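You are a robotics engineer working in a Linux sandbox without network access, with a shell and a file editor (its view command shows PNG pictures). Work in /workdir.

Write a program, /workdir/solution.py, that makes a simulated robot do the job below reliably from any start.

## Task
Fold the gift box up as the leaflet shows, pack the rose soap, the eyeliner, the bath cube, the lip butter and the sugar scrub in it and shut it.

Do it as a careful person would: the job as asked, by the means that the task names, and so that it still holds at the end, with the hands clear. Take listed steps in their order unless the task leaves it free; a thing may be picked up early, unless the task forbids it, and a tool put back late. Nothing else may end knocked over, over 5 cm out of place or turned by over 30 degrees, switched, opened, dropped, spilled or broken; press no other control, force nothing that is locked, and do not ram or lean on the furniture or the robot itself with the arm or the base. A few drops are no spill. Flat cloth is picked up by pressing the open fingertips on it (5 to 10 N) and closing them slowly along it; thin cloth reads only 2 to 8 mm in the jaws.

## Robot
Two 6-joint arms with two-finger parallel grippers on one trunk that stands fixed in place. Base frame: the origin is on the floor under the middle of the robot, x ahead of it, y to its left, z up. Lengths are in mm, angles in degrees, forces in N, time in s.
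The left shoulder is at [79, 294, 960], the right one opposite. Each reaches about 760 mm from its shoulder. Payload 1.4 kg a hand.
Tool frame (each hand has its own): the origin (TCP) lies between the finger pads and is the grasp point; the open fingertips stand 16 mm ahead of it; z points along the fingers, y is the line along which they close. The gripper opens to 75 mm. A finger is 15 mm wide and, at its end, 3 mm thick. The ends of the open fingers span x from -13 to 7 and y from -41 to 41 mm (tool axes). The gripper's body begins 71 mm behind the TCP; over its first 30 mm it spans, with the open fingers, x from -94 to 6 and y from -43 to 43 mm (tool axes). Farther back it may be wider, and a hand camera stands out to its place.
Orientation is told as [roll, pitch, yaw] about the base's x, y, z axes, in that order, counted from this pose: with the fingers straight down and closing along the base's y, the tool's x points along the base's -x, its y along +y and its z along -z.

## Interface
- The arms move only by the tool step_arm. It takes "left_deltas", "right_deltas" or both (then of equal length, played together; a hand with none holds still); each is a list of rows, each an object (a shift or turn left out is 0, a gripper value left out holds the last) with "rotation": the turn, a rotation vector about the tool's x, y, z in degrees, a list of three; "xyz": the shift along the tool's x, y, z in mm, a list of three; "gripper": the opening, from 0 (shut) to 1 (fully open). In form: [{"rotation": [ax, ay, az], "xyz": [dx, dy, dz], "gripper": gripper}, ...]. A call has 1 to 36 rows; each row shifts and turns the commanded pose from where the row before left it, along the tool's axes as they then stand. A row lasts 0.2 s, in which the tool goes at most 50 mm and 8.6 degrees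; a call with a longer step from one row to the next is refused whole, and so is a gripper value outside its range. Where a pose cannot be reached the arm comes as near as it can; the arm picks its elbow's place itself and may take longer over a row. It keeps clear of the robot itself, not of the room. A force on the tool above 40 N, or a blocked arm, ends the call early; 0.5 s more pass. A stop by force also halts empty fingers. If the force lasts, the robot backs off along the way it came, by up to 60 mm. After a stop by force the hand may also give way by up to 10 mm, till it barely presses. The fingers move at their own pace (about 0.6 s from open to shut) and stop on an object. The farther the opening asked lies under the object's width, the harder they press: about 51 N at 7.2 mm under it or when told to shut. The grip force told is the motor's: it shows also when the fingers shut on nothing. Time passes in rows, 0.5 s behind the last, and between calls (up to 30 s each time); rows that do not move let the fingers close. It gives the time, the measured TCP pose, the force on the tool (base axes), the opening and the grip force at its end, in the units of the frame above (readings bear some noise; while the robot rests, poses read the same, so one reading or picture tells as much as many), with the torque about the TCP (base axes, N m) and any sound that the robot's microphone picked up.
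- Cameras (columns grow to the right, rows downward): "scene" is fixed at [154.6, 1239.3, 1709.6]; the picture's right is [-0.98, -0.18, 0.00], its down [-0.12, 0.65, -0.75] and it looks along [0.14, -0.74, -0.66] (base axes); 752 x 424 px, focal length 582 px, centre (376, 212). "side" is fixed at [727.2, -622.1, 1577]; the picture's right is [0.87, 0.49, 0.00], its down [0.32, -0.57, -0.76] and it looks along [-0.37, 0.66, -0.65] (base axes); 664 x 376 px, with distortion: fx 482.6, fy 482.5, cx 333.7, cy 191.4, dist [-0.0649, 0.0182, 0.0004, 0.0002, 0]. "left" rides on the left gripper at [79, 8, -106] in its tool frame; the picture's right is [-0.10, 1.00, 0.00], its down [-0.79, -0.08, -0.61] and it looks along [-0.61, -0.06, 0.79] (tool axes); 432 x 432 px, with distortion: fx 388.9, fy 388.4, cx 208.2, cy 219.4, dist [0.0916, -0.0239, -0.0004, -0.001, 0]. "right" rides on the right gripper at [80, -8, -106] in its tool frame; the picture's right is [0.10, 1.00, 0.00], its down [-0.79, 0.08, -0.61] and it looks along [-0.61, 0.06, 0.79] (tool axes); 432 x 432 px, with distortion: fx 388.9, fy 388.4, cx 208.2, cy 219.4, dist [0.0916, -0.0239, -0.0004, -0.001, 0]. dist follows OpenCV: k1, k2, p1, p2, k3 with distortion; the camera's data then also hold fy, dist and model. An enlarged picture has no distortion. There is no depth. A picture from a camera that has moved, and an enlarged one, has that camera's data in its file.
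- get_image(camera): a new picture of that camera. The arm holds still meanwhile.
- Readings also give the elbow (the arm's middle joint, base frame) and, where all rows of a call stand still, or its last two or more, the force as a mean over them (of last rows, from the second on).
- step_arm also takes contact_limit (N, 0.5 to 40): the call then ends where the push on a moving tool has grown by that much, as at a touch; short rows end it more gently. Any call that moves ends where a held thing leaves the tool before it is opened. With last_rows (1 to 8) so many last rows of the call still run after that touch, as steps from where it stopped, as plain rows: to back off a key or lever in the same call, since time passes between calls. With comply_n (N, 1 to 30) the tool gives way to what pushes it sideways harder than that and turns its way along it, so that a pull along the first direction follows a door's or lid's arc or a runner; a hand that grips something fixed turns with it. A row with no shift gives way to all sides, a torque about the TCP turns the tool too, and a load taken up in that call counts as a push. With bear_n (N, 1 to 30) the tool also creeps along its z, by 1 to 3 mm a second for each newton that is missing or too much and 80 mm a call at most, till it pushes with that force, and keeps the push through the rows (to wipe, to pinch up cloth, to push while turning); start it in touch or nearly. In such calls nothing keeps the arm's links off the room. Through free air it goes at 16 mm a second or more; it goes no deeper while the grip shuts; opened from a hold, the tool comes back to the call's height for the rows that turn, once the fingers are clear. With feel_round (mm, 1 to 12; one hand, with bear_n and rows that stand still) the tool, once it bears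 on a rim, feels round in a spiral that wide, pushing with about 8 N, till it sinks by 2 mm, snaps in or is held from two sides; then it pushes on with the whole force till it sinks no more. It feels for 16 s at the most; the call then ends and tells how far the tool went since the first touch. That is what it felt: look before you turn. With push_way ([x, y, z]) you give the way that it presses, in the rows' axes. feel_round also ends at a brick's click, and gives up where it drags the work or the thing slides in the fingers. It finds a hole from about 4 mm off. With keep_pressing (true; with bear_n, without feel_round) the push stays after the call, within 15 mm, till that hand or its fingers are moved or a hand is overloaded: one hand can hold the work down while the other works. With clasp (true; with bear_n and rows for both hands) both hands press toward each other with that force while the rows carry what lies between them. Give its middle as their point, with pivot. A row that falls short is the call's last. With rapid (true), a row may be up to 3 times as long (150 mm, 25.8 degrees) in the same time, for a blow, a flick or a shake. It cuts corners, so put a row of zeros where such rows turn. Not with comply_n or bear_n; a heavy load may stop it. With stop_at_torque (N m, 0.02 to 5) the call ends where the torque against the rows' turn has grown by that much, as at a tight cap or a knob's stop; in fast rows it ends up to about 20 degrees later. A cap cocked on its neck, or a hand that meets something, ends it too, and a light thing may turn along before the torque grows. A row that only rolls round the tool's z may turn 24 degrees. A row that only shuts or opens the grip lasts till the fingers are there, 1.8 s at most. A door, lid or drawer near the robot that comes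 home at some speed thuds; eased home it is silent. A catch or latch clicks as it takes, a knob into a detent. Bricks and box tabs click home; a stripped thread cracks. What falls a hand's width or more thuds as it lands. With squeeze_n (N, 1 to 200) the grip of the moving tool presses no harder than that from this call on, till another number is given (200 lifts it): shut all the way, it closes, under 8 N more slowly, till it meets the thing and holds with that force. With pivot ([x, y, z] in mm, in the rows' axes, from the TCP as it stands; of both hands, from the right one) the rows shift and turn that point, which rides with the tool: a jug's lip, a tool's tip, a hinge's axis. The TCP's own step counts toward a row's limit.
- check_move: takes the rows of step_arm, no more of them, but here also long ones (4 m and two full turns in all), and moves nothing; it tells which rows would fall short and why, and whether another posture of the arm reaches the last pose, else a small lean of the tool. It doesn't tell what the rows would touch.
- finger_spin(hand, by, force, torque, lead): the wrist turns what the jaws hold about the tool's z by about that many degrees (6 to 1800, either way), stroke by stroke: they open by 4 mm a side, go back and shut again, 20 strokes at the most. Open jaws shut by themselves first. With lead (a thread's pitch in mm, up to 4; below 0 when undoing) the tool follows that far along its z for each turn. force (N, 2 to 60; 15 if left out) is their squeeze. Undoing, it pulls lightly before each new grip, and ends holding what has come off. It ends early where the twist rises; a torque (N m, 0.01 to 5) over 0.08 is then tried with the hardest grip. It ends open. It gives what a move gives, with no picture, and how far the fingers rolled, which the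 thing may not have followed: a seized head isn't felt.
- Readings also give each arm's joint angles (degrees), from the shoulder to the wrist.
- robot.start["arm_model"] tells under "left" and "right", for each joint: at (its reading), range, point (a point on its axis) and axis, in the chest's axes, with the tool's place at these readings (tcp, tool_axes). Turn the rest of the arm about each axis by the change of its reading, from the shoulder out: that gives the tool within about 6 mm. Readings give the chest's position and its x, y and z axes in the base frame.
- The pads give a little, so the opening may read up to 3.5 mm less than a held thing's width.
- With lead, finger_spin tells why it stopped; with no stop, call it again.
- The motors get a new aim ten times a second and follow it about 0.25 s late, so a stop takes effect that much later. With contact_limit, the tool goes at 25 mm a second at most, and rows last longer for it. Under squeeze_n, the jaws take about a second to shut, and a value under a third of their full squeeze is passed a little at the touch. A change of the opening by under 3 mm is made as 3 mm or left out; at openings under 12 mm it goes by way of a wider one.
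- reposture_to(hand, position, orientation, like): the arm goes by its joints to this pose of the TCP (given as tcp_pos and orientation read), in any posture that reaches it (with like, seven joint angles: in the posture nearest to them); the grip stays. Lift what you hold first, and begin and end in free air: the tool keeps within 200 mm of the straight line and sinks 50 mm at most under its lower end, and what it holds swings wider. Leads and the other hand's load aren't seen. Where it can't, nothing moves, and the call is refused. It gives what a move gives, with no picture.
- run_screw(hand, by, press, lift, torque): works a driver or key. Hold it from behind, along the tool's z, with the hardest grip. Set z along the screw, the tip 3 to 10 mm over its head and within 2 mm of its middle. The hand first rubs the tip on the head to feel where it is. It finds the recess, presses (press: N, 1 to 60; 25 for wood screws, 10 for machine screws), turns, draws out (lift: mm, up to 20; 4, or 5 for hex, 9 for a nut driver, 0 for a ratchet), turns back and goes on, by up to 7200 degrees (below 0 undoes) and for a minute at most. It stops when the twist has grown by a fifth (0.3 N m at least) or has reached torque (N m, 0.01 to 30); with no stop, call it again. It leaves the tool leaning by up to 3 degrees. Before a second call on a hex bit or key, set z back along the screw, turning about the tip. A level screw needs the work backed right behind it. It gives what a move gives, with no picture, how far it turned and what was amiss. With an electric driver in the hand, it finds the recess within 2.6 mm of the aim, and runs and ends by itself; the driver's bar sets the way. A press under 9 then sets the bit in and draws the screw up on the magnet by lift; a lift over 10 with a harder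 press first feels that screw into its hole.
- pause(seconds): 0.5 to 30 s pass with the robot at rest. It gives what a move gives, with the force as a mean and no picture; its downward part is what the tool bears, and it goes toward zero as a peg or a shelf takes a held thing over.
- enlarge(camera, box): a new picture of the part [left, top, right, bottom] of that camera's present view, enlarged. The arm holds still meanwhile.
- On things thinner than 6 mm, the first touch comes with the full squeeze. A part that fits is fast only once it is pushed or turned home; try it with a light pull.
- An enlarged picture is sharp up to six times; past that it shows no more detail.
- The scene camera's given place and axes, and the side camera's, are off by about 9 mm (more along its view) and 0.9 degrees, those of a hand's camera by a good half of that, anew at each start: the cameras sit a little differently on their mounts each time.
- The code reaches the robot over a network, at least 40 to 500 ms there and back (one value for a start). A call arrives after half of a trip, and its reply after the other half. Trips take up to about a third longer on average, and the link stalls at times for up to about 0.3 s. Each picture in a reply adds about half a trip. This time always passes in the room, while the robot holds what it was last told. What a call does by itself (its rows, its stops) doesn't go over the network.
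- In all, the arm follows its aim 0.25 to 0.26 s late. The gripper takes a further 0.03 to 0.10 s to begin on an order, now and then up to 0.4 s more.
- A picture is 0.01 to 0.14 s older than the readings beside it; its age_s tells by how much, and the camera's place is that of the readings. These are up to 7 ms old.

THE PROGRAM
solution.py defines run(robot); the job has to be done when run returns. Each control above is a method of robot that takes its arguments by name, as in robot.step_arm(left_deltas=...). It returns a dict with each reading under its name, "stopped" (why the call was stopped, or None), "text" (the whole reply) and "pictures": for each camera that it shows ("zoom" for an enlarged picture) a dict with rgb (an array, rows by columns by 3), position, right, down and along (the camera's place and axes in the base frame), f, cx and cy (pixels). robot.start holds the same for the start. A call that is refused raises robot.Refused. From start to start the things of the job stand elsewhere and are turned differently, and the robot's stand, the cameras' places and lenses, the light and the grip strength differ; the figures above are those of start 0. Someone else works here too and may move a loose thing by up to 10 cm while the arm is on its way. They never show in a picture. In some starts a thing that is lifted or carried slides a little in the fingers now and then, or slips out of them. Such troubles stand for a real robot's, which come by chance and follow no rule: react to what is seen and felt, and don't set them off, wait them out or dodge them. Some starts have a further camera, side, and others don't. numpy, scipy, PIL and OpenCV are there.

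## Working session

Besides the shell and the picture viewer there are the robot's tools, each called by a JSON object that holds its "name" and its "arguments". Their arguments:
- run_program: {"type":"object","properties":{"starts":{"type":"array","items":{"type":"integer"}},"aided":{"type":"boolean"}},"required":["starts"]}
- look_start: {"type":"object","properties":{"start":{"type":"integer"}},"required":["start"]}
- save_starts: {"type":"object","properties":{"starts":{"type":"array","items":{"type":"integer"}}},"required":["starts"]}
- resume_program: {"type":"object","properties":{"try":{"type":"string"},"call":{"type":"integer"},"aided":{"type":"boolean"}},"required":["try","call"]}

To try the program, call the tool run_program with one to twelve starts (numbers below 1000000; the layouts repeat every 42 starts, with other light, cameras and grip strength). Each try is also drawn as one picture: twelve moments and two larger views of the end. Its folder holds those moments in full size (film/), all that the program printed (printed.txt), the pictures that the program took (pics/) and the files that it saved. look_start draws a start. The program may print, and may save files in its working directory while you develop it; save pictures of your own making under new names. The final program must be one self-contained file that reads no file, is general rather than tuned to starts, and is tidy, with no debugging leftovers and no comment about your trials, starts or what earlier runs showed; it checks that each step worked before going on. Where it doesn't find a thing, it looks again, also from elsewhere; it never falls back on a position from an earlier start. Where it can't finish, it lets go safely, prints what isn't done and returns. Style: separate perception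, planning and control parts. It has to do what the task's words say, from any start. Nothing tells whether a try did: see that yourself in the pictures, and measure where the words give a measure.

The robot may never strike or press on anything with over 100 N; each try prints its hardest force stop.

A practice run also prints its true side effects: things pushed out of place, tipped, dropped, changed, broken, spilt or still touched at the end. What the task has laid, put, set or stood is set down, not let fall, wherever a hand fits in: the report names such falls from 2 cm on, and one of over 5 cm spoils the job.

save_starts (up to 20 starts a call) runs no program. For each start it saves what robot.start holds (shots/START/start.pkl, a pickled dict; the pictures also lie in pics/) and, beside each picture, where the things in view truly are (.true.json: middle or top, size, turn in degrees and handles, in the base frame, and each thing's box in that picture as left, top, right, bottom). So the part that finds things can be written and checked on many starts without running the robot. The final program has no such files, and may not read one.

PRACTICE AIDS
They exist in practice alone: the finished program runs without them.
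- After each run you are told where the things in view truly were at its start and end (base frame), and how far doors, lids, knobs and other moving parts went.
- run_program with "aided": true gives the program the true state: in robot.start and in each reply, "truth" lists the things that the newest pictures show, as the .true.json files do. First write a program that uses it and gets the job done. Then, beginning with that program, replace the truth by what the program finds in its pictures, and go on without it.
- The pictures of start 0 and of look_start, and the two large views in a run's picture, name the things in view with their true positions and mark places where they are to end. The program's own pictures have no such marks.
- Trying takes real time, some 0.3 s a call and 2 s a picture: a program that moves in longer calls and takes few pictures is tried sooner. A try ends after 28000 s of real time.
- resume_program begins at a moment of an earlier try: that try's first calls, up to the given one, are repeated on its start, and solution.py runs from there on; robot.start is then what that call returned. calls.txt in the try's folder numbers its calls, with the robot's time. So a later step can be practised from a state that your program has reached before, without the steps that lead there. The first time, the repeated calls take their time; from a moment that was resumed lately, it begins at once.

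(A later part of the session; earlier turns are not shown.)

```bash
cd /workdir; cat src/g_paths.py src/h_folds.py
```

```text
# ======================================================================================
# Planning: free space
# ======================================================================================

NO_FORCE = np.zeros(3)
JOINT_COST = np.array([1.0, 1.0, 0.9, 0.6, 0.5, 0.3])
PARKED = np.array([-65.0, -5.0, 100.0, 70.0, 90.0, 0.0])


@dataclass(frozen=True, eq=False)
class Step:
    """A point on a hand's way: its true pose, its opening, and the force that a point of it presses with."""
    pose: Pose
    opening: float
    force: np.ndarray = field(default_factory=NO_FORCE.copy)
    contact: np.ndarray = field(default_factory=NO_FORCE.copy)

    def shifted(self, shift):
        return replace(self, pose=self.pose.shifted(shift))

    def pressing(self, force):
        return replace(self, force=force)

    def toward(self, other, share):
        return Step(self.pose.toward(other.pose, share), *[(1 - share) * getattr(self, name) + share * getattr(other, name)
                                                           for name in ("opening", "force", "contact")])

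    def line(self, other, count):
        return [self.toward(other, (i + 1) / count) for i in range(count)]


def finger_lead(axes, toward, depth):
    """How far the shut fingers, at a depth behind their end, stand ahead of that end in a direction."""
    way = toward @ axes
    return depth * (0.84 * max(-way[0], 0) + 0.16 * abs(way[1]) - way[2])


def fingertip_at(point, axes, toward, force=0.0):
    """The step at which the shut fingers, pushing toward a direction, touch a point."""
    contact = np.clip(30 * toward @ axes, [-7, -2.5, 0], [7, 2.5, 0])
    return Step(Pose.placing(contact, point, axes), 0.0, force * toward, contact)


def between_arms(centres, others):
    """Distance of spheres' centres to the spheres of the other arm, beyond a margin."""
    return (spatial.distance.cdist(centres.reshape(-1, 3), others) - RADII).min(1).reshape(centres.shape[:-1]) - 22


@dataclass(frozen=True, eq=False)
class World:
    """What the arms have to keep clear of."""
    box: Box
    leaflet: np.ndarray
    gifts: list
    models: dict
    postures: dict
    openings: dict
    doubts: dict

    def with_arm(self, side, posture, opening):
        return replace(self, postures={**self.postures, side: posture}, openings={**self.openings, side: opening})

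    def without(self, gift):
        return replace(self, gifts=[other for other in self.gifts if other is not gift])

    def clearance(self, side, postures, opening, work=None, load=0.0):
        """The least room around an arm in each posture, beyond the margins.

        `work` names the panels that a working hand may touch; its fingers may touch the table, too.
        `load` is how far a held thing stands out of the fingers.
        """
        postures, free = np.atleast_2d(postures), work is None
        centres = self.models[side].spheres(postures, opening)
        radii = RADII + load * FINGERS + self.doubts[side]
        panels = np.full(centres.shape[:2], 100.0)
        low = centres[..., 2] - radii < self.box.corners()[:, 2].max() + 60
        panels[low] = self.box.distances(centres[low])[~np.isin(NAMES, work or ())].min(0, initial=100)
        room = [panels - (10 if free else 2), centres[..., 2] - TABLE_Z - (10 if free else np.where(FINGERS, -np.inf, 5)),
                beyond_leaflet(centres, self.leaflet) - 20, np.where(UPPER_ARM, np.inf, beyond_trunk(centres) - 5)]
        room += [gift.distance(centres) - (10 if free else 3) for gift in self.gifts]
        if self.postures[OTHER[side]] is not None:
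            other = self.models[OTHER[side]].spheres(self.postures[OTHER[side]], self.openings[OTHER[side]])
            room.append(between_arms(centres, other))
        own = np.linalg.norm(centres[:, HAND, None] - centres[:, None, UPPER_ARM], axis=-1) - RADII[HAND, None] - RADII[UPPER_ARM]
        return np.min([(np.min(room, 0) - radii).min(1), own.min((1, 2)) - 15, 2 * (joint_room(postures) - 3)], 0)

    def room(self, side, steps, work=None):
        """The least room on a hand's way; negative if it can't be gone."""
        model, openings, postures = self.models[side], [step.opening for step in steps], []
        for step in steps:
            postures.append(model.posture(step.pose))
            if joint_room(postures[-1]) < 3:
                return 2 * (joint_room(postures[-1]) - 3)
        aims = np.array([posture + model.give(posture, step.force, step.contact) for posture, step in zip(postures, steps)])
        trunk = beyond_trunk(arm_spheres(side, aims, openings)[:, ~UPPER_ARM]) - RADII[~UPPER_ARM]
        return min(self.clearance(side, postures, openings, work).min(), trunk.min() - 10, 2 * joint_room(aims).min() - 2)

    def spheres(self, side, steps):
        model = self.models[side]
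        return model.spheres(np.array([model.posture(step.pose) for step in steps]), [step.opening for step in steps])

    def effort(self, side, step):
        """How far an arm has to turn its joints to get to a step."""
        return np.abs((self.models[side].posture(step.pose) - self.postures[side]) * JOINT_COST).max()

    def stiffness(self, side, step):
        return self.models[side].stiffness(self.models[side].posture(step.pose))

    def route(self, side, goal, opening, load=0.0):
        """Postures that lead an arm to a goal through free space, or None."""
        start, random = self.postures[side], np.random.default_rng(0)
        ends = np.array([start, goal])
        tight = np.minimum(self.clearance(side, ends, opening, load=load) - 1, 0)

        def free_part(a, b):
            way = np.linspace(a, b, int(np.abs((b - a) * JOINT_COST).max() / 2) + 2)[1:]
            allowed = np.minimum((tight + 0.5 * np.abs((way[:, None] - ends) * JOINT_COST).max(-1)).min(1), 0)
            blocked = np.flatnonzero(self.clearance(side, way, opening, load=load) < allowed)
            return (way[max(blocked[0] - 2, 0)] if blocked[0] > 1 else None, False) if len(blocked) else (b, True)

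        def extend(tree, target):
            branch = min(tree, key=lambda path: np.linalg.norm((path[-1] - target) * JOINT_COST))
            end, whole = free_part(branch[-1], target)
            if end is not None:
                tree.append(branch + [end])
            return end is not None, whole

        trees = [[start]], [[goal]]
        path = [start, goal] if free_part(start, goal)[1] else None
        for attempt in range(400):
            if path:
                break
            grown, met = trees[attempt % 2], trees[1 - attempt % 2]
            target = grown[0][0] + random.normal([0, -12, -6, 8, 0, 0], 6 + attempt / 6)
            if extend(grown, np.clip(target, JOINT_LOW + 4, JOINT_HIGH - 4))[0] and extend(met, grown[-1][-1])[1]:
                path = trees[0][-1] + trees[1][-1][-2::-1]
        while path and (skips := [i for i in range(1, len(path) - 1) if free_part(path[i - 1], path[i + 1])[1]]):
            del path[skips[0]]
        return path and path[1:]


def lookouts(world, side, targets, count=60):
    """Free postures from which a hand's camera sees one of some points."""
    random, postures = np.random.default_rng(1), []
    for _ in range(12 * count):
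        axes = turn([*random.uniform(-45, 45, 2), 0]) @ hand_axes(heading(random.uniform(0, 360)))
        sight = axes @ LENS_ALONG[side]
        eye = targets[random.integers(len(targets))] - sight * random.uniform(190, 330)
        posture = world.models[side].posture(Pose.placing(LENS[side], eye, axes))
        if sight[2] < -0.55 and joint_room(posture) > 8:
            postures.append(posture)
    postures = np.reshape(postures, (-1, 6))
    return postures[world.clearance(side, postures, JAWS) > 5][:count] if len(postures) else postures


# ======================================================================================
# Planning: folding with one hand
# ======================================================================================
# A crease keeps about two thirds of what it is bent beyond 15 degrees, so each flap is bent well past upright.

HOLD = 21.0
HOVER = 72.0


def rest_angle(peak):
    return max(0.65 * (peak - 15), 0.0)


@dataclass(frozen=True)
class Flap:
    """A flap that one hand can fold: the panel it hangs on, its creases, and spots on its crease and edge."""
    parent: str
    creases: tuple
    hinge: tuple
    edge: tuple
    spots: tuple
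    peak: float

    def section(self, box, spot=0.0):
        """Point on the crease, outward direction, length and angle of the flap at a spot along it."""
        outward = flat(PANELS[self.creases[0]].outward)
        along = spot * np.abs(cross(outward, UP))[:2]
        hinge, edge = box.on(self.parent, *(self.hinge + along)), box.on(self.creases[-1], *(self.edge + along))
        outward, chord = box.axes @ outward, edge - hinge
        return hinge + UP * CARD / 2, outward, np.linalg.norm(chord), np.degrees(np.arctan2(chord[2], chord @ outward))

    def angle(self, box):
        return self.section(box)[3]


FLAPS = {"inner": Flap("front", ("top", "inner"), (0, -139.5), (0, -197.4), (0, -12, 12), 150),
         "tuck": Flap("lid", ("tuck",), (0, 302.4), (0, 347.3), (0, -25, 25), 172)}
for _name, _sign in (("right", 1), ("left", -1)):
    FLAPS[_name + " side"] = Flap("base", (_name + " side",), (81.5 * _sign, 0), (134.6 * _sign, 0), (0, -40, 40), 140)
    FLAPS[_name + " wing"] = Flap("lid", (_name + " wing",), (76.8 * _sign, 237), (122.2 * _sign, 237), (0, -25, 25), 170)


@dataclass(frozen=True, eq=False)
class Stroke:
    """One hand bends a flap: the inner finger holds the card down, the outer one carries the flap's edge up.

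    The hand tilts, as far as `top`, about the inner fingertip, which stands `inside` the crease.
    """
    side: str
    flap: Flap
    hinge: np.ndarray
    outward: np.ndarray
    length: float
    angle: float
    top: float
    lean: float
    flip: int

    def at(self, tilt, width, load=0.0):
        contact = np.array([7 * np.sign(self.lean), -self.flip * (width / 2 + 2.5), 0])
        anchor = self.hinge - self.outward * (self.inside + 2.5)
        return Step(Pose.placing(contact, anchor, hand_axes(self.outward, tilt, self.lean, self.flip)), width, -load * UP, contact)

    @property
    def hover(self):
        return self.start.shifted(UP * HOVER)

    def press(self):
        return self.start.pressing(-7 * UP).line(self.start.pressing(-self.load * UP), 2)

    def release(self):
        opened = self.at(self.last_tilt, JAWS)
        return (self.steps()[-1].line(opened.pressing(-7 * UP), 4) + [opened]
                + opened.line(self.at(self.last_tilt / 2, JAWS).shifted(UP * HOVER / 2), 4) + [replace(self.hover, opening=JAWS)])

    def key_steps(self):
        return [self.at(self.top + 4, self.start.opening, self.load), self.start.pressing(-self.load * UP), self.at(self.top, JAWS), self.hover]


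class Pry(Stroke):
    """The stroke for a flap that lies low: its edge is squeezed toward the crease and sticks to the outer pad."""
    inside, load, squeeze, best_top = 2.0, HOLD, 14.0, 50

    @property
    def span(self):
        return self.inside + self.length * cosd(self.angle)

    @property
    def first_tilt(self):
        """The tilt at which the inner fingertip is on the card and the outer one on the table."""
        return -np.degrees(CARD / (self.span + 7))

    @property
    def last_tilt(self):
        return self.top

    @property
    def start(self):
        return self.at(self.first_tilt, self.span + 7)

    @property
    def peak(self):
        return self.angle + self.top

    def steps(self):
        gripped = self.at(self.first_tilt, self.span, HOLD)
        seated = replace(gripped, contact=gripped.contact * [1, -1, 1])
        way = [self.start.pressing(-HOLD * UP), gripped]
        if self.angle < 4:
            way += gripped.line(seated, 2) + seated.line(gripped, 2)
        way += [self.at(tilt, self.span - 2, HOLD) for tilt in (0, 4, 8, 13, *np.linspace(18, self.top, int(self.top / 7)))]
        return [replace(step, opening=self.span - 18) for step in way]


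class Sweep(Stroke):
    """The stroke for a flap that stands half up: the outer finger sweeps it over toward the inner one."""
    squeeze = 15.0

    @property
    def load(self):
        return HOLD if self.inside < 36 else 14.0

    @property
    def best_top(self):
        return 45 if self.inside < 36 else 35

    @property
    def inside(self):
        return min(JAWS - 7 - self.length * cosd(self.angle), self.length + 4, 52)

    @property
    def last_tilt(self):
        return self.bends()[-1][0]

    @property
    def start(self):
        return self.at(0, JAWS)

    @property
    def peak(self):
        return self.flap.peak if self.inside * sind(self.top) > 16 else min(self.flap.peak, 92 + self.top)

    def width(self, tilt, angle):
        """The jaws' width at which the outer finger holds the flap at an angle."""
        if angle - tilt <= 90:
            return self.inside * cosd(tilt) + self.length * cosd(angle - tilt) + 1.5 * sind(angle - tilt) - 3 * sind(tilt)
        return (self.inside * sind(angle) + 1.5) / sind(angle - tilt)

    def bends(self):
        """Tilt of the hand and angle of the flap along the stroke; at first the flap's edge sticks to the pad."""
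        tilts = np.linspace(0, self.top, int(self.top / 4) + 2)
        carried = tilts + np.degrees(np.arcsin(np.minimum(sind(self.angle) + self.inside * sind(tilts) / self.length, 0.8)))
        way = [(tilt, max(angle, self.angle)) for tilt, angle in zip(tilts, carried) if angle < self.peak]
        radius = 0.72 * self.length
        for angle in np.linspace(way[-1][1], self.peak, int((self.peak - way[-1][1]) / 5) + 2)[1:]:
            tilt = np.degrees(np.arctan2(radius * sind(angle), self.inside + radius * cosd(angle)))
            way.append((min(self.top, tilt) if angle > 130 else self.top, angle))
        return way

    def steps(self):
        way = [self.at(tilt, self.width(tilt, angle), self.load) for tilt, angle in self.bends()]
        way = [replace(step, opening=max(step.opening - 8, 0)) for step in way]
        return self.start.pressing(-self.load * UP).line(way[0], 3) + way[1:]


def plan_stroke(world, flap, side="left"):
    """The stroke that bends a flap well, in a posture in which the arm is not too stiff to dose its push; or None."""
    best, best_score = None, -np.inf
    kind = Pry if flap.angle(world.box) < 30 else Sweep
    for lean, spot, flip in itertools.product((0, 15, -15, 30), flap.spots, (1, -1)):
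        stroke = kind(side, flap, *flap.section(world.box, spot), 0, lean, flip)
        if joint_room(world.models[side].posture(stroke.start.pose)) < 3:
            continue
        cost = (0.4 * abs(lean) + 0.04 * abs(spot) + 0.04 * world.effort(side, stroke.hover)
                + (12 if kind is Pry else 6) * max(world.stiffness(side, stroke.start) - 1.8, 0))
        for top in range(stroke.best_top, 20, -5):
            if top - cost + 3 <= best_score:
                break
            stroke = replace(stroke, top=top)
            room = world.room(side, stroke.key_steps(), (flap.parent, *flap.creases))
            if room > 0 and top - cost + 0.3 * min(room, 10) > best_score:
                best, best_score = stroke, top - cost + 0.3 * min(room, 10)
    return best
```

```bash
cd /workdir; cat src/i_pairs.py src/k_hands.py src/m_job.py
```

```text
# ======================================================================================
# Planning: folding with two hands
# ======================================================================================

@dataclass(frozen=True, eq=False)
class Move:
    """What one hand does: it comes from `hover` to the first of its steps; `work` names the panels it may touch."""
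    side: str
    hover: Step
    steps: list
    work: tuple
    cost: float
    boxes: list = None

    def key_steps(self):
        return self.steps[:-1:max(len(self.steps) // 8, 1)] + [self.steps[-1], self.hover]

    def room(self, world):
        if not self.boxes:
            return world.room(self.side, self.key_steps(), self.work)
        lying = [name for name in NAMES if world.box.corners([name])[:, 2].max() < FLOOR_Z + 2]
        return min(replace(world, box=self.boxes[i]).room(self.side, [self.steps[i], self.steps[i].shifted(UP * HOVER)], lying)
                   for i in (0, len(self.boxes) // 2, -1))


def feasible(world, moves, count):
    """The cheapest moves that an arm can make if the other one is out of the way, with their cost and spheres."""
    found = []
    for move in sorted(moves, key=lambda move: move.cost):
        room = move.room(world.with_arm(OTHER[move.side], None, 0))
        if room > 0:
            cost = move.cost + 0.05 * world.effort(move.side, move.hover) - 0.5 * min(room, 12)
            found.append((cost, move, world.spheres(move.side, move.key_steps())))
            if len(found) == count:
                break
    return found


def plan_pair(world, holds, moves):
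    """The best pair of a hold for one hand and a move for the other, or None."""
    best, best_cost, pairs = None, np.inf, []
    for side in SIGN:
        if found := feasible(world, [move for move in moves if move.side == side], 30):
            pairs += itertools.product(feasible(world, [hold for hold in holds if hold.side != side], 200), found)
    for (hold_cost, hold, holding), (move_cost, move, moving) in sorted(pairs, key=lambda pair: pair[0][0] + pair[1][0]):
        if hold_cost + move_cost - 10 >= best_cost:
            break
        room = (between_arms(moving, holding[0]) - RADII).min()
        if room > 0 and hold_cost + move_cost - 0.5 * min(room, 20) < best_cost:
            best, best_cost = (hold, move), hold_cost + move_cost - 0.5 * min(room, 20)
    return best


def holds_on(box, side, spots, force):
    """Ways to press panels that lie on the table down with the shut fingers; a spot is panel, u, v and cost."""
    holds = []
    for (name, u, v, cost), yaw, lean in itertools.product(spots, range(0, 360, 30), (0, 15, -15, 28, -28)):
        step = fingertip_at(box.at(u, v, CARD), hand_axes(heading(yaw), 0, lean), -UP, force)
        hover = step.pressing(NO_FORCE).shifted(UP * HOVER)
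        holds.append(Move(side, hover, [step], (name, "front", "top"), cost + 0.5 * abs(lean)))
    return holds


def ear_pushes(box, side, ear, peak):
    """Ways to push an ear round with the shut fingers.

    At first the fingertips lead and push low, or else the side wall would tip in and jam the ear on the card below.
    """
    signs = np.sign(PANELS[ear].hinge)
    angles = np.linspace(box[ear] - 24, peak, int((peak - box[ear]) / 12) + 4)
    bent = [box.bent({ear: angle}) for angle in angles]
    touches = [(b.on(ear, *signs * [81.5 + 12, 83.2 + 44], -CARD / 2), b.rotations[INDEX[ear], :, 2]) for b in bent]
    touches = [(flat(point, max(point[2], TABLE_Z + 11)), toward) for point, toward in touches]
    outward, inward = signs[0] * box.axes[:, 0], -signs[1] * box.axes[:, 1]
    moves = []
    for yaw, lean, slant in itertools.product(range(-120, 121, 20), (0, 12, -12, 24), (0, 8, 16, -10)):
        upright = hand_axes(turn(UP * yaw) @ cross(inward, UP), 0, lean)
        slanted = [turn(cross(UP, outward) * slant * np.clip((100 - angle) / 70, 0, 1)) @ upright for angle in angles]
        early = max(finger_lead(axes, unit(flat(toward)), 38) for axes, (_, toward) in zip(slanted[1:5], touches[1:]))
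        leads = [max(finger_lead(axes, toward, 38), 0) for axes, (_, toward) in zip(slanted, touches)]
        if max(leads) < 26:
            steps = [fingertip_at(point - toward * lead, axes, toward, 0.01 * max(angle, 0))
                     for (point, toward), lead, axes, angle in zip(touches, leads, slanted, angles)]
            cost = 0.2 * abs(lean) + 0.1 * abs(slant) + 0.4 * max(leads[5:], default=0) + max(early + 2, 0)
            moves.append(Move(side, steps[0].shifted(UP * 60), steps, (ear,), cost))
    return moves


def front_rolls(box, side):
    """Ways to raise the front wall and roll the inner wall over the ears.

    The shut fingers lift the flap and push the wall upright. They back off and open; the outer one then holds
    the wall upright while the inner one carries the inner wall over and down, till the jaws squeeze both.
    """
    outward = -box.axes[:, 1]
    edge = box.on("inner", 0, -197.4, -CARD / 2)
    reach, height = (edge - box.at(0, -86.5)) @ outward, edge[2] - TABLE_Z
    low = max(height / 2 - 2, 4)
    lifting = [(reach + 10, low, 45, 0, 0), (reach - 8, low, 45, 0, 0), (82, 28, 48, 0, 1), (44, 35, 50, 0, 2),
               (22, 34, 45, 0, 3), (2, 38, 40, 0, 4), (50, 36, 50, 0, 0)] * bool(box["front"] < 35)
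    rolling = [(85, 40, 56, 0, 0), (85, 40, 56, 50, 0), (45, 40, 56, 50, 2), (2, 42, 56, 50, 3), (2, 42, 38, 52, 3),
               (2, 42, 20, 52, 3), (2, 38, 5, 46, 2), (2, 28, 0, 34, 2), (2, 22, 0, 18, 1), (2, 20, 0, 0, 0)]
    moves = []
    for u, lean, flip in itertools.product((0, -12, 12), (0, 15, -15, 30, -30), (1, -1)):
        keys = []
        for out, up, tilt, width, force in lifting + rolling:
            contact = np.array([0, flip * max(width, 7 * (tilt == 0)) / 2, 0])
            pose = Pose.placing(contact, box.at(u, -86.5 - out, up), hand_axes(outward, -tilt, lean, flip))
            keys.append(Step(pose, width, -force * outward, contact))
        moves.append(Move(side, keys[0].shifted(UP * 45), keys, ("front", "top", "inner", "left front ear", "right front ear"),
                          0.2 * abs(u) + 0.4 * abs(lean)))
    return moves


def drags(box, side, place):
    """Ways to slide the box to a place with the open fingertips."""
    count = int(max(np.linalg.norm((place - box.place)[:2]) / 12, abs(place[2] - box.place[2]) / 3)) + 2
    boxes = [box.moved(between) for between in np.linspace(box.place, place, count)]
    spots = [(u, v) for u in (0, -40, 40) for v in (0, -40, 40)]
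    if box["back"] < 5 and box["lid"] < 5:
        spots += [(0, 110), (0, 190), (-35, 190)]
    if box["left side"] < 5 and box["front"] < 5:
        spots += [(-90, 0), (-90, 40), (-90, -40), (0, -100), (-35, -100)]
    moves = []
    for (u, v), yaw, lean in itertools.product(spots, range(0, 360, 30), (0, 15, -15, 30)):
        contact = np.array([7.0 * np.sign(lean), 0, 0])
        poses = [Pose.placing(contact, b.at(u, v, CARD), b.axes @ hand_axes(heading(yaw), 0, lean)) for b in boxes]
        pull = (poses[-1].point - poses[0].point) / max(np.linalg.norm(poses[-1].point - poses[0].point), 15)
        steps = [Step(pose, JAWS, 12 * (0.4 * pull - UP), contact) for pose in poses]
        moves.append(Move(side, Step(poses[0], JAWS).shifted(UP * HOVER), steps, ("base",), 0.05 * np.hypot(u, v - 40) + 0.4 * abs(lean), boxes))
    return moves


# ======================================================================================
# Control: arms and cameras
# ======================================================================================

class Trouble(Exception):
    """A step could not be done."""


class Hands:
    """Drives the arms to true poses, and takes pictures."""

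    def __init__(self, robot, belief):
        self.robot, self.belief, self.reading = robot, belief, dict(robot.start)
        self.aims = {side: self.posture(side) for side in SIGN}
        self.trims = {side: np.zeros(6) for side in SIGN}
        self.jaws = {side: self.width(side) for side in SIGN}
        self.progress = 0
        self.samples = {name: self._view(name, picture) for name, picture in robot.start["pictures"].items()}

    def posture(self, side):
        return np.delete(np.array(self.reading[side + "_joint angles"], float), 2)

    def width(self, side):
        return self.reading[side + "_width"]

    def strain(self, side):
        """The torques with which the joints press on something."""
        return (self.aims[side] - self.trims[side] - self.posture(side)) / MOTOR_GIVE

    def pose(self, side):
        return self.belief.model(side).pose(self.posture(side) - GEAR_GIVE * self.strain(side))

    def step(self, side):
        return Step(self.pose(side), self.jaws[side])

    def picture(self, name, box=None):
        reply = self._call("enlarge", camera=name, box=box) if box else self._call("get_image", camera=name)
        return self._view(name, reply["pictures"]["zoom" if box else name])

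    def wait(self, seconds):
        if seconds:
            self._call("pause", seconds=seconds)

    def travel(self, side, path, opening):
        """Go through free air by way of some postures."""
        self.trims[side] = np.zeros(6)
        last = path[-1] + ((path[-2] if len(path) > 1 else self.aims[side]) - path[-1]) * 0.03
        if not self._play({side: [(posture, opening) for posture in path[:-1] + [last, path[-1]]]}):
            raise Trouble(f"the {side} arm was stopped on its way")
        self.anchor(side)

    def anchor(self, side):
        """After a stop the robot may aim elsewhere than it is thought to; a free hand shows where."""
        for _ in range(2):
            goal = self.aims[side]
            shift, angle = hand_pose(side, goal).gap(hand_pose(side, self.posture(side)))
            if shift > 6 or angle > 2:
                self.aims[side] = self.posture(side)
                self._play({side: [(goal, self.jaws[side])]})

    def follow(self, ways, **options):
        """Take one hand or both through steps, each in a row or more; tells whether they went all the way."""
        return self._play({side: [(self._aim(side, step), step.opening) for step in steps]
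                           for side, steps in ways.items()}, **options)

    def insist(self, ways, **options):
        """Like follow, but it goes on where the robot stops because the card has slid in the jaws."""
        while not self.follow(ways, **options):
            if "left the tool" not in str(self.reading["stopped"]):
                return False
            ways = {side: steps[min(self.progress, len(steps) - 1):] for side, steps in ways.items()}
        return True

    def move(self, side, step, pace=30.0, **options):
        """Go straight to a step, by `pace` mm a row."""
        start = self.step(side)
        shift, angle = start.pose.gap(step.pose)
        return self.follow({side: start.line(step, int(max(shift / pace, angle / 7)) + 1)}, **options)

    def settle(self, side, step, tolerance=1.0):
        """Work off what the joints' friction leaves between a free hand and its goal."""
        model = self.belief.model(side)
        goal = model.posture(step.pose, exact=True)
        for _ in range(4):
            shift, angle = model.pose(self.posture(side)).gap(step.pose)
            if shift < tolerance and angle < 0.6 * tolerance:
                break
            trim = self.trims[side] + goal - self.posture(side)
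            self.trims[side] = trim / max(np.abs(trim).max() / 3, 1)
            self.follow({side: [step]})

    def touch(self, side, step):
        """Come down till the hand's contact point lightly touches; tells how much higher than the step it does."""
        above = step.shifted(9 * UP)
        self.move(side, above)
        self.settle(side, above)
        depth = 0.5 + 5 / self.belief.model(side).stiffness(self.posture(side))
        way = above.line(step.shifted(-depth * UP), 4)
        for _ in range(4):
            self.follow({side: way})
            height = self.pose(side).at(step.contact)[2] - step.pose.at(step.contact)[2]
            if self.reading[side + "_wrist_force"][2] > 4:
                break
            way = [way[-1].shifted(-2 * UP)]
        return height

    def _aim(self, side, step):
        model = self.belief.model(side)
        posture = model.posture(step.pose, exact=True)
        return posture + model.give(posture, step.force, step.contact) + self.trims[side]

    def _play(self, ways, **options):
        rows, ends = {side: [] for side in ways}, []
        aims, jaws = dict(self.aims), dict(self.jaws)
        for goals in zip(*ways.values()):
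            goals = dict(zip(ways, goals))
            for count in itertools.count(1):
                parts = {side: self._rows(side, aims[side], goal[0], count) for side, goal in goals.items()}
                if all(np.linalg.norm(row["xyz"]) < 48 and np.linalg.norm(row["rotation"]) < 8.4
                       for part in parts.values() for row in part):
                    break
            for side, (aim, opening) in goals.items():
                if abs(opening - ways[side][-1][1]) < 3:
                    opening = ways[side][-1][1]
                if abs(opening - jaws[side]) >= 3 or (opening != jaws[side] and opening in (0, JAWS)):
                    parts[side][0]["gripper"], jaws[side] = float(np.clip(opening / JAWS, 0, 1)), opening
                rows[side] += parts[side]
                aims[side] = aim
            ends.append(len(rows[side]))
        for first in range(0, ends[-1], 36):
            reply = self._call("step_arm", **{side + "_deltas": rows[side][first:first + 36] for side in rows}, **options)
            if reply["stopped"] or "out of reach" in reply["text"]:
                for side in ways:
                    self.aims[side], self.trims[side], self.jaws[side] = self.posture(side), np.zeros(6), self.width(side)
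                row = re.search(r"in row (\d+)", str(reply["stopped"]))
                self.progress = np.searchsorted(ends, first + int(row[1]) if row else ends[-1])
                return False
        self.aims, self.jaws = aims, jaws
        return True

    @staticmethod
    def _rows(side, start, goal, count):
        if np.array_equal(start, goal):
            return [{"xyz": [0.0] * 3, "rotation": [0.0] * 3} for _ in range(count)]
        poses = [hand_pose(side, posture).backed(TIP_AHEAD) for posture in np.linspace(start, goal, count + 1)]
        return [{"xyz": ((b.point - a.point) @ a.axes).tolist(), "rotation": turn_vector(a.axes.T @ b.axes).tolist()}
                for a, b in zip(poses, poses[1:])]

    def _call(self, tool, **arguments):
        reply = getattr(self.robot, tool)(**arguments)
        self.reading.update(reply)
        return reply

    def _view(self, name, picture):
        return View(name, picture, {side: self.posture(side) for side in SIGN}, {side: self.width(side) for side in SIGN})


# ======================================================================================
# Control: the job
# ======================================================================================

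class Worker:
    """Keeps the picture of the table up to date, and brings the hands to where they work."""

    def __init__(self, robot):
        self.belief = Belief()
        self.hands = Hands(robot, self.belief)
        self.gifts, self.leaflet, self.calibrated = all_gifts(), None, set()

    @property
    def box(self):
        return self.belief.box

    @property
    def world(self):
        return World(self.box, self.leaflet, [gift for gift in self.gifts if gift.place is not None],
                     {side: self.belief.model(side) for side in SIGN}, {side: self.hands.posture(side) for side in SIGN},
                     dict(self.hands.jaws), {side: 0 if side in self.calibrated else 20 for side in SIGN})

    def travel(self, side, posture, opening):
        path = self.world.route(side, posture, max(opening, self.hands.jaws[side]))
        if path is None:
            raise Trouble(f"the {side} arm finds no free way")
        self.hands.travel(side, path, opening)

    def go(self, side, step):
        self.travel(side, self.belief.model(side).posture(step.pose, exact=True), step.opening)

    def park(self, side):
        self.travel(side, PARKED, self.hands.jaws[side])

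    def look(self, name, reach=0.0):
        return self.belief.update(self.hands.picture(name), reach)

    def calibrate(self, side, count=5):
        """Look at the box from the postures that tell most about the arm's errors."""
        for _ in range(count):
            postures = lookouts(self.world, side, self.box.corners())
            gains = [self.belief.promise(self.hands.samples[side].moved(posture))[0]
                     - 0.02 * np.abs((posture - self.hands.posture(side)) * JOINT_COST).max() for posture in postures]
            self.travel(side, postures[np.argmax(gains)], JAWS)
            self.look(side)
        self.calibrated.add(side)


class Folder(Worker):
    """Folds the box."""

    def stroke(self, stroke, seconds=0.0):
        """Make a stroke, and stay at its peak for some seconds so that the crease sets."""
        side, hands = stroke.side, self.hands
        stroke = replace(stroke, hinge=stroke.hinge + UP * hands.touch(side, stroke.start))
        if hands.insist({side: stroke.press() + stroke.steps()}, squeeze_n=stroke.squeeze):
            hands.wait(seconds)
            hands.insist({side: stroke.release()}, squeeze_n=200)
        else:
            here = hands.step(side)
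            opened = replace(here, opening=JAWS).shifted(UP * (JAWS - here.opening) / 2 * abs(here.pose.axes[2, 1]) + 5 * UP)
            hands.insist({side: here.line(opened, 5) + opened.line(replace(stroke.hover, opening=JAWS), 6)}, squeeze_n=200)

    def hold(self, hold):
        side, step = hold.side, hold.steps[0]
        self.go(side, hold.hover)
        free = step.pressing(NO_FORCE)
        rise = UP * self.hands.touch(side, free)
        self.hands.follow({side: free.shifted(rise).line(step.shifted(rise), 4)[1:]})

    def drag(self, move):
        side, hands = move.side, self.hands
        self.go(side, move.hover)
        rise = UP * hands.touch(side, move.steps[0].pressing(NO_FORCE))
        steps = [step.shifted(rise) for step in move.steps]
        hands.follow({side: [steps[0].pressing(steps[0].force * UP)] * 2 + steps})
        self.let_go(side)
        self.belief.expect_place(move.boxes[-1].place, 20, 6)

    def let_go(self, side):
        step = self.hands.step(side)
        self.hands.follow({side: [step, step] + step.line(step.shifted(UP * HOVER), 3)})

    def begin(self, move):
        self.go(move.side, move.hover)
        self.hands.settle(move.side, move.hover, 2.0)
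        self.hands.move(move.side, move.steps[0])
```

```bash
cd /workdir; cat dev2/common.py dev2/harness.py dev2/mk.py dev2/x4.py; cat tmp/fake.py tmp/lg.sh tmp/wl.py tmp/t23.py; ls runs/034_start41 runs/034_start4
```

```text
def setup(job):
    v = job.hands.samples['scene']; job.belief.find_blank(v); job.belief.update(v)
    job.leaflet = find_leaflet(v, job.belief.camera(v))[0]; true_gifts(job)
    job.calibrate('left'); job.park('left'); job.calibrate('right'); job.park('right'); true_gifts(job); mark(job, 'calibrated')
def fold(job, name, goal, tries=7, secs=8, place=None):
    flap = FLAPS[name]; h = job.hands; fails = 0
    for i in range(tries):
        if flap.angle(job.box) >= goal or fails > 1: break
        if place is not None: bring(job, place)
        st = plan_stroke(job.world, flap)
        if st is None: print('NO PLAN', name); break
        job.go(st.side, st.hover); job.look(st.side)
        st = plan_stroke(job.world, flap) or st
        print(type(st).__name__, name, 'ang %.0f in %.0f top %d lean %d flip %d K %.1f' % (st.angle, st.inside, st.top, st.lean, st.flip, job.world.stiffness(st.side, st.start)), 'to %.0f' % st.peak)
        job.stroke(st, secs if st.peak > 124 else 0)
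        job.belief.expect_place(job.box.place, 8, 3); true_angles(job); job.look(st.side)
        fails += flap.angle(job.box) < st.angle + 3
    mark(job, name)
def mstr(job, m): p = m.steps[0].pose; return '%s at %s z %s x %s' % (m.side[0], job.box.local(p.point).astype(int), np.round(p.axes[:, 2] @ job.box.axes, 1), np.round(p.axes[:, 0] @ job.box.axes, 1))
def ear(job, name, peak=145):
    h = job.hands; box = job.box; s = np.sign(PANELS[name].hinge[0])
    if 'front' in name: holds = holds_on(box, 'right', [('inner', -55 * s, -175, 10), ('inner', -20 * s, -185, 10)], 22) + holds_on(box, 'left', [('base', -30 * s, 40, 0), ('back', 0, 125, 0), ('lid', 0, 170, 3)], 22)
    else: holds = holds_on(box, 'right', [('front', u, -120, 0) for u in (0, -45, 45)], 22)
    t = time.time(); pair = plan_pair(job.world, holds, [m for side in SIGN for m in ear_pushes(box, side, name, peak)])
    if pair is None: return print('NO PLAN', name)
    hold, move = pair; side = move.side; print('ear', name, '%.1fs' % (time.time() - t), mstr(job, hold), mstr(job, move), int(move.cost))
    if job.world.room(hold.side, hold.key_steps(), hold.work) < 0: job.park(side)
    job.hold(hold); job.begin(move)
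    h.follow({side: move.steps}); h.wait(2); show(job, side, 'peak')
    back = [s.pressing(NO_FORCE) for s in move.steps[-2:-7:-1]]
    h.follow({side: back + back[-1].line(back[-1].shifted(UP * 60), 2)})
    job.let_go(hold.side); job.belief.expect_place(job.box.place, 8, 3); true_angles(job); job.look(side); mark(job, name)
def bring(job, place, tol=16):
    for _ in range(3):
        d = job.box.place - place
        if np.hypot(*d[:2]) < tol and abs(d[2]) < tol / 3: return
        f = feasible(job.world, drags(job.box, 'left', np.array(place, float)), 10)
        if not f: return print('NO DRAG')
        m = min(f, key=lambda x: x[0])[1]; print('drag', job.box.place, mstr(job, m))
        if m.room(job.world) < 0: job.park('right')
        job.drag(m); job.look('left'); print('dragged', job.box.place - place); tol = 12
def roll(job, shots=True):
    h = job.hands; box = job.box
    spots = [('base', u, v, 0.1 * abs(v - 20) + 0.1 * abs(u)) for u in (0, -30, 30) for v in (30, 48)]
    t = time.time(); pair = plan_pair(job.world, holds_on(box, 'left', spots, 26), front_rolls(box, 'right'))
    if pair is None: return print('NO PLAN roll')
    hold, move = pair; print('roll %.1fs' % (time.time() - t), mstr(job, hold), mstr(job, move), move.cost)
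    job.park('right'); job.hold(hold); job.begin(move); show(job, 'right', 'begun')
    for i, (a, b) in enumerate(zip(move.steps, move.steps[1:])):
        if not h.insist({'right': a.line(b, 4)}): break
        if i in (4, 9, 10, 11, 12): h.settle('right', b, 2.5); show(job, 'right', 'settled')
        if shots and i >= 4 and i not in (5, 6, 7): snap(job, 'scene', 'roll', zoom(job))
    st = h.step('right'); op = replace(st, opening=40)
    h.insist({'right': [op, op, op] + op.line(op.shifted(UP * 70), 3)}); job.let_go('left')
    job.belief.expect_place(job.box.place, 8, 3); true_angles(job); job.look('right'); mark(job, 'roll')
def zoom(job, name='scene', r=60, v=-70):
    c = job.belief.camera(job.hands.samples[name]).project(job.box.at(0, v, 30)); return [int(c[0] - r * 1.4), int(c[1] - r), int(c[0] + r * 1.4), int(c[1] + r)]


# ---------------- dev harness ----------------
import pickle, time, traceback, sys
np.set_printoptions(precision=1, suppress=True, linewidth=200)
LOGF = open('log.txt', 'w'); say = print
def print(*a): say(*a, file=LOGF, flush=True)
DEV = dict(calls=0, views=[], marks={}, log=[], truth={})
def tname(n): return n.replace('gift box ','').replace(' wall','').replace('wall ','').replace('lid wing','wing').replace('lid flap','tuck')
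def short(n): return ''.join(w[0] for w in n.split()) if ' ' in n else n[:3]
_call0 = Hands._call
def _call(self, tool, **a):
    r = _call0(self, tool, **a); DEV['calls'] += 1
    for t in r.get('truth') or []: DEV['truth'][tname(t['name'])] = dict(t, call=DEV['calls'])
    DEV['log'].append(dict(call=DEV['calls'], tool=tool, r={k: v for k, v in self.reading.items() if k not in ('pictures', 'arm_model')}))
    if r.get('stopped') or 'out of reach' in r.get('text', ''): print('  STOP', DEV['calls'], str(r['stopped'])[:90], [x[:150] for x in r['text'].split('\n') if 'reach' in x])
    snd = [x for x in r.get('text', '').split('\n') if any(w in x.lower() for w in ('sound', 'click', 'thud', 'heard'))]
    if snd: print('  SOUND', DEV['calls'], snd)
    return r
Hands._call = _call
def tangles(): return {n: t['now'] for n, t in DEV['truth'].items() if 'now' in t}
def tplace():
    g = DEV['truth'].get('gift box'); return np.array([*g['centre'][:2], g['yaw']]) if g else np.zeros(3)
def tstr():
    g = DEV['truth'].get('gift box')
    if not g: return ''
    return '%d,%d,%d%s ' % (*tplace(), ' T%d' % g['tilt'] if g['tilt'] else '') + ' '.join('%s=%.0f%s' % (short(n), a, '' if DEV['truth'][n]['call'] == DEV['calls'] else '?') for n, a in sorted(tangles().items()) if abs(a) > 1.5 and (DEV['truth'][n]['call'] == DEV['calls'] or VERBOSE > 1))
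def show(job, side, tag=''):
    h = job.hands; P = h.pose(side); p = job.box.local(P.point); y = P.axes[:, 1]
    print(' ', tag, '#%d t%.0f' % (DEV['calls'], h.reading['time']), side[0], p, 'tilt%.1f' % np.degrees(np.arcsin(y[2] * np.sign(y @ (P.point - job.box.centre)))), 'F', np.round(h.reading[side + '_wrist_force']).astype(int), 'w%.1f/%.0f g%.0f' % (h.width(side), h.jaws[side], h.reading[side + '_grip_force']), '|', tstr())
VERBOSE = 1
JOB = []
_follow0 = Hands.follow
def _follow(self, ways, **k):
    r = _follow0(self, ways, **k)
    if JOB and VERBOSE > 0 and max(map(len, ways.values())) > 2:
        for side in ways: show(JOB[0], side, sys._getframe(1).f_code.co_name[:6])
    return r
Hands.follow = _follow
_play0 = Hands._play
def _play(self, ways, **k):
    r = _play0(self, ways, **k)
    if not r and 'body' in self.reading['text']:
        for side, w in ways.items():
            d = np.array([beyond_trunk(arm_spheres(side, a, o))[~UPPER_ARM] - RADII[~UPPER_ARM] for a, o in w]); i = d.min(0).argmin()
            print('   trunk', d.min(1), 'sphere', (SPHERE_CENTRE[~UPPER_ARM][i] - ZERO_HAND.point) @ ZERO_HAND.axes, SPHERE_LINK[~UPPER_ARM][i], 'aim', w[-1][0])
    return r
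Hands._play = _play
_view0 = Hands._view
def _view(self, name, picture):
    v = _view0(self, name, picture); v.call = DEV['calls']; v.meta = {k: x for k, x in picture.items() if k != 'rgb'}; v.jpg = cv2.imencode('.png', picture['rgb'])[1]
    return v
Hands._view = _view
_update0 = Belief.update
def _update(self, view, *a, **k):
    rec = dict(call=view.call, name=view.name, meta=view.meta, png=view.jpg, postures=view.postures, openings=view.openings, mean=self.mean.copy(), cov=self.covariance.copy(), args=(a, k), truth=copy.deepcopy(DEV['truth']))
    DEV['views'].append(rec); s = _update0(self, view, *a, **k); rec['after'] = self.mean.copy(); rec['share'] = s
    if VERBOSE > 0:
        T = tangles(); d = ' '.join('%s%+.0f' % (short(n), self.box[n] - T[n]) for n in T if n in INDEX and DEV['truth'][n]['call'] == DEV['calls'] and abs(self.box[n] - T[n]) > 4)
        print('  look #%d %s %.2f' % (view.call, view.name, s), self.box.place - tplace(), d)
    return s
Belief.update = _update
def mark(job, tag):
    h = job.hands
    DEV['marks'][DEV['calls']] = pickle.dumps(dict(tag=tag, mean=job.belief.mean, cov=job.belief.covariance, aims=h.aims, trims=h.trims, jaws=h.jaws, truth=DEV['truth'],
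        reading={k: v for k, v in h.reading.items() if k not in ('pictures', 'arm_model', 'truth')}, start=DEV['start'],
        gifts=[dict(vars(g)) for g in job.gifts], job={k: v for k, v in vars(job).items() if k not in ('belief', 'hands', 'gifts')}))
    print('MARK', tag, DEV['calls'], 't%.0f' % h.reading['time'], tstr())
class _Start:
    def __init__(s, robot, start): s.robot, s.start, s.Refused = robot, start, robot.Refused
    def __getattr__(s, k): return getattr(s.robot, k)
def begin(robot, cls):
    if RESUME is None:
        st = robot.start
        DEV['start'] = {**{k: v for k, v in st.items() if k not in ('pictures', 'arm_model', 'truth')}, 'pictures': {n: {**p, 'rgb': p['rgb'].shape} for n, p in st['pictures'].items()}}
        for t in st.get('truth') or []: DEV['truth'][tname(t['name'])] = dict(t, call=0)
        return cls(robot)
    R = pickle.loads(RESUME[1]); DEV['calls'] = RESUME[0]; DEV['start'] = R['start']; DEV['truth'] = R['truth']
    job = cls(_Start(robot, {**R['start'], 'pictures': {n: {**p, 'rgb': np.zeros(p['rgb'], np.uint8)} for n, p in R['start']['pictures'].items()}}))
    h = job.hands; h.reading.update(R['reading']); h.reading.update(robot.start); h.aims, h.trims, h.jaws = R['aims'], R['trims'], R['jaws']
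    job.belief.mean, job.belief.covariance = R['mean'], R['cov']; vars(job).update(R['job'])
    for g, d in zip(job.gifts, R['gifts']): vars(g).update(d)
    return job
def true_gifts(job):
    for g in job.gifts:
        t = DEV['truth'].get(g.name)
        if t: g.place = np.array([*t['centre'][:2], t['yaw']]) + np.r_[(job.box.place - tplace())[:2], 0]; g.level = t['foot_top_z'][0]
def true_angles(job, spread=2):
    for n, a in tangles().items():
        if n in INDEX and abs(job.box[n] - a) > 1.5 and DEV['truth'][n]['call'] == DEV['calls']: job.belief.expect_angle(n, a, spread)
def dump():
    pickle.dump({k: DEV[k] for k in ('views', 'marks', 'log')}, open('dev.pkl', 'wb'))
def wrap_run(body, cls):
    def run(robot):
        try: JOB.append(begin(robot, cls)); body(JOB[0])
        except Exception: print(traceback.format_exc()); say(traceback.format_exc()[-300:])
        finally: dump()
    return run
def snap(job, name, tag, box=None):
    h = job.hands; r = h._call('enlarge', camera=name, box=box) if box else h._call('get_image', camera=name)
    DEV['snaps'] = DEV.get('snaps', 0) + 1
    cv2.imwrite('s%03d_%s.png' % (DEV['snaps'], tag), r['pictures']['zoom' if box else name]['rgb'][..., ::-1])
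import sys,pickle,glob
src=''.join(open(f).read() for f in sorted(glob.glob('/workdir/src/*.py')))
if len(sys.argv)>1:
    res=None
    if len(sys.argv)>2:
        d=glob.glob(f'/workdir/runs/{sys.argv[2]}*');assert len(d)==1,d
        M=pickle.load(open(d[0]+'/dev.pkl','rb'))['marks'];n=int(sys.argv[3]);res=(n,M[n])
    src+=open('/workdir/dev2/harness.py').read()+'RESUME=%r\n'%(res,)+open('/workdir/dev2/common.py').read()+open('/workdir/dev2/'+sys.argv[1]).read()
open('/workdir/solution.py','w').write(src);compile(src,'s','exec')
P1 = (400, 110, 5)
def body(job):
    if RESUME is None: setup(job)
    fold(job, 'inner', 14, place=P1)
    for name in ('left side', 'right side'): fold(job, name, 72, place=P1)
    for name in ('left back ear', 'right back ear', 'right front ear', 'left front ear'):
        for _ in range(2):
            if job.box[name] < 65: bring(job, P1); ear(job, name)
    roll(job)
run = wrap_run(body, Folder)
# dry run with a perfect fake robot (no pictures of use)
import sys,runpy,pickle,numpy as np,os,json,glob
os.chdir('/workdir/tmp')
G=runpy.run_path('/workdir/solution.py');G=G['Hands'].__init__.__globals__
s=int(sys.argv[1]);st=pickle.load(open(f'/workdir/shots/{s}/start.pkl','rb'))
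T={}
for f in glob.glob(f'/workdir/shots/{s}/pics/*.true.json'):
    for t in json.load(open(f))['things']: T[t['name']]=t
st['truth']=list(T.values())
class R:
    Refused=RuntimeError
    def __init__(s):
        s.start=st;s.r={k:v for k,v in st.items() if k not in('pictures','truth')};s.r['stopped']=None;s.r['text']=''
        if G.get('RESUME'): s.r.update(pickle.loads(G['RESUME'][1])['reading']);s.start=dict(s.r)
        s.p={h:G['hand_pose'](h,np.delete(np.array(s.r[h+'_joint angles']),2)).backed(16) for h in('left','right')}
    def step_arm(s,**k):
        for h in s.p:
            rows=k.get(h+'_deltas',[]);assert len(rows)<=36
            for r in rows:
                p=s.p[h];s.p[h]=G['Pose'](p.at(np.array(r['xyz'])),p.axes@G['turn'](r['rotation']))
                if 'gripper' in r: s.r[h+'_width']=75*r['gripper']
                q=G['solve_joints'](h,s.p[h].backed(-16));s.r[h+'_joint angles']=list(np.insert(q,2,0))
                if G['joint_room'](q)<0: print('LIMIT',q)
        s.r['time']+=.2*max(len(k.get(h+'_deltas',[])) for h in s.p)+.7;return dict(s.r)
    def get_image(s,camera): return dict(s.r,pictures={camera:st['pictures'][camera]})
    def enlarge(s,camera,box): return dict(s.r,pictures={'zoom':st['pictures'][camera]})
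    def pause(s,seconds): return dict(s.r)
G['Worker'].look=lambda *a,**k:0.9
_f=G['Folder'].stroke
def _st(job,st,*a):
    _f(job,st,*a)
    for c in st.flap.creases: job.belief.expect_angle(c,(G['rest_angle'](st.peak)+2)/len(st.flap.creases),2)
G['Folder'].stroke=_st;G['true_angles']=lambda *a:0
_b=G['Folder'].begin
def _bg(job,m):
    _b(job,m)
    if len(m.work)==1 and 'ear' in m.work[0]: job.belief.expect_angle(m.work[0],87,2)
G['Folder'].begin=_bg
G['run'](R())
#!/bin/bash
# tmp/lg.sh runprefix [grep -v pattern]
for d in /workdir/runs/$1*; do echo "== $(basename $d)"; grep -v -E "${2:-move #|look #}" $d/log.txt | sed -E 's/ \| [0-9]*,[0-9]*,[-0-9]*/|/; s/ +/ /g' | cut -c1-125; done
exec(open('/workdir/tmp/t11.py').read().split('if __name__')[0])
import os
if not os.path.exists('/workdir/tmp/layouts.pkl'):
    Ls={}
    for s in range(42):
        st=start(s);B=Belief();v=mkview('scene',st['pictures']['scene'],st);B.find_blank(v);B.update(v);T=truth(s);g=T['gift box']
        lf=find_leaflet(v,B.camera(v))[0];lf[:2]+=np.array(g['centre'][:2])-B.box.place[:2]
        Ls[s]=dict(box=[*g['centre'][:2],g['yaw']],leaflet=lf,gifts={x.name:[*T[x.name]['centre'][:2],T[x.name]['yaw']] for x in all_gifts()})
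    pickle.dump(Ls,open('/workdir/tmp/layouts.pkl','wb'))
Ls=pickle.load(open('/workdir/tmp/layouts.pkl','rb'))
def mkworld(s,**k):
    L=Ls[s];G=all_gifts()
    for g in G: g.place=np.array(L['gifts'][g.name],float)
    return World(Box.blank(*L['box']).bent(k),L['leaflet'],G,{h:ArmModel(h,np.zeros(17)) for h in SIGN},{h:PARKED for h in SIGN},{h:75. for h in SIGN},{h:0 for h in SIGN})
exec(open('/workdir/tmp/wl.py').read())
def from_mark(run,n):
    R=pickle.loads(pickle.load(open(f'/workdir/runs/{run}/dev.pkl','rb'))['marks'][n]);G=all_gifts()
    for g,d in zip(G,R['gifts']): vars(g).update(d)
    B=Belief();B.mean,B.covariance=R['mean'],R['cov']
    return R,B,World(B.box,R['job']['leaflet'],G,{h:B.model(h) for h in SIGN},{h:np.delete(np.array(R['reading'][h+'_joint angles']),2) for h in SIGN},R['jaws'],{h:0 for h in SIGN})
if __name__=='__main__' and len(sys.argv)==1:
    R,B,w=from_mark('033_start4',95);print(B.mean[:16]);box=w.box
    hold,move=plan_pair(w,holds_on(box,'right',[('front',u,-120,0) for u in (0,-45,45)],22),[m for s in SIGN for m in ear_pushes(box,s,'left back ear',145)])
    for s in (move.hover,move.steps[0],move.steps[-1]): q=w.models['left'].posture(s.pose,True);print(q,hand_pose('left',q).backed(16).point,w.room('left',[s],move.work))
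    fl=FLAPS['right side']
    for flip in (1,-1):
        st=Pry('left',fl,*fl.section(box),40,0,flip);print(st.angle,[w.room('left',[s],('base','right side')) for s in st.key_steps()])
runs/034_start4:
calls.txt
dev.pkl
film
film.png
log.txt
pics
printed.txt
s001_roll.png
s002_roll.png
s003_roll.png
s004_roll.png
s005_roll.png
s006_roll.png
s007_roll.png
solution.py

runs/034_start41:
calls.txt
dev.pkl
film
film.png
log.txt
pics
printed.txt
s001_roll.png
s002_roll.png
s003_roll.png
s004_roll.png
s005_roll.png
s006_roll.png
solution.py
```

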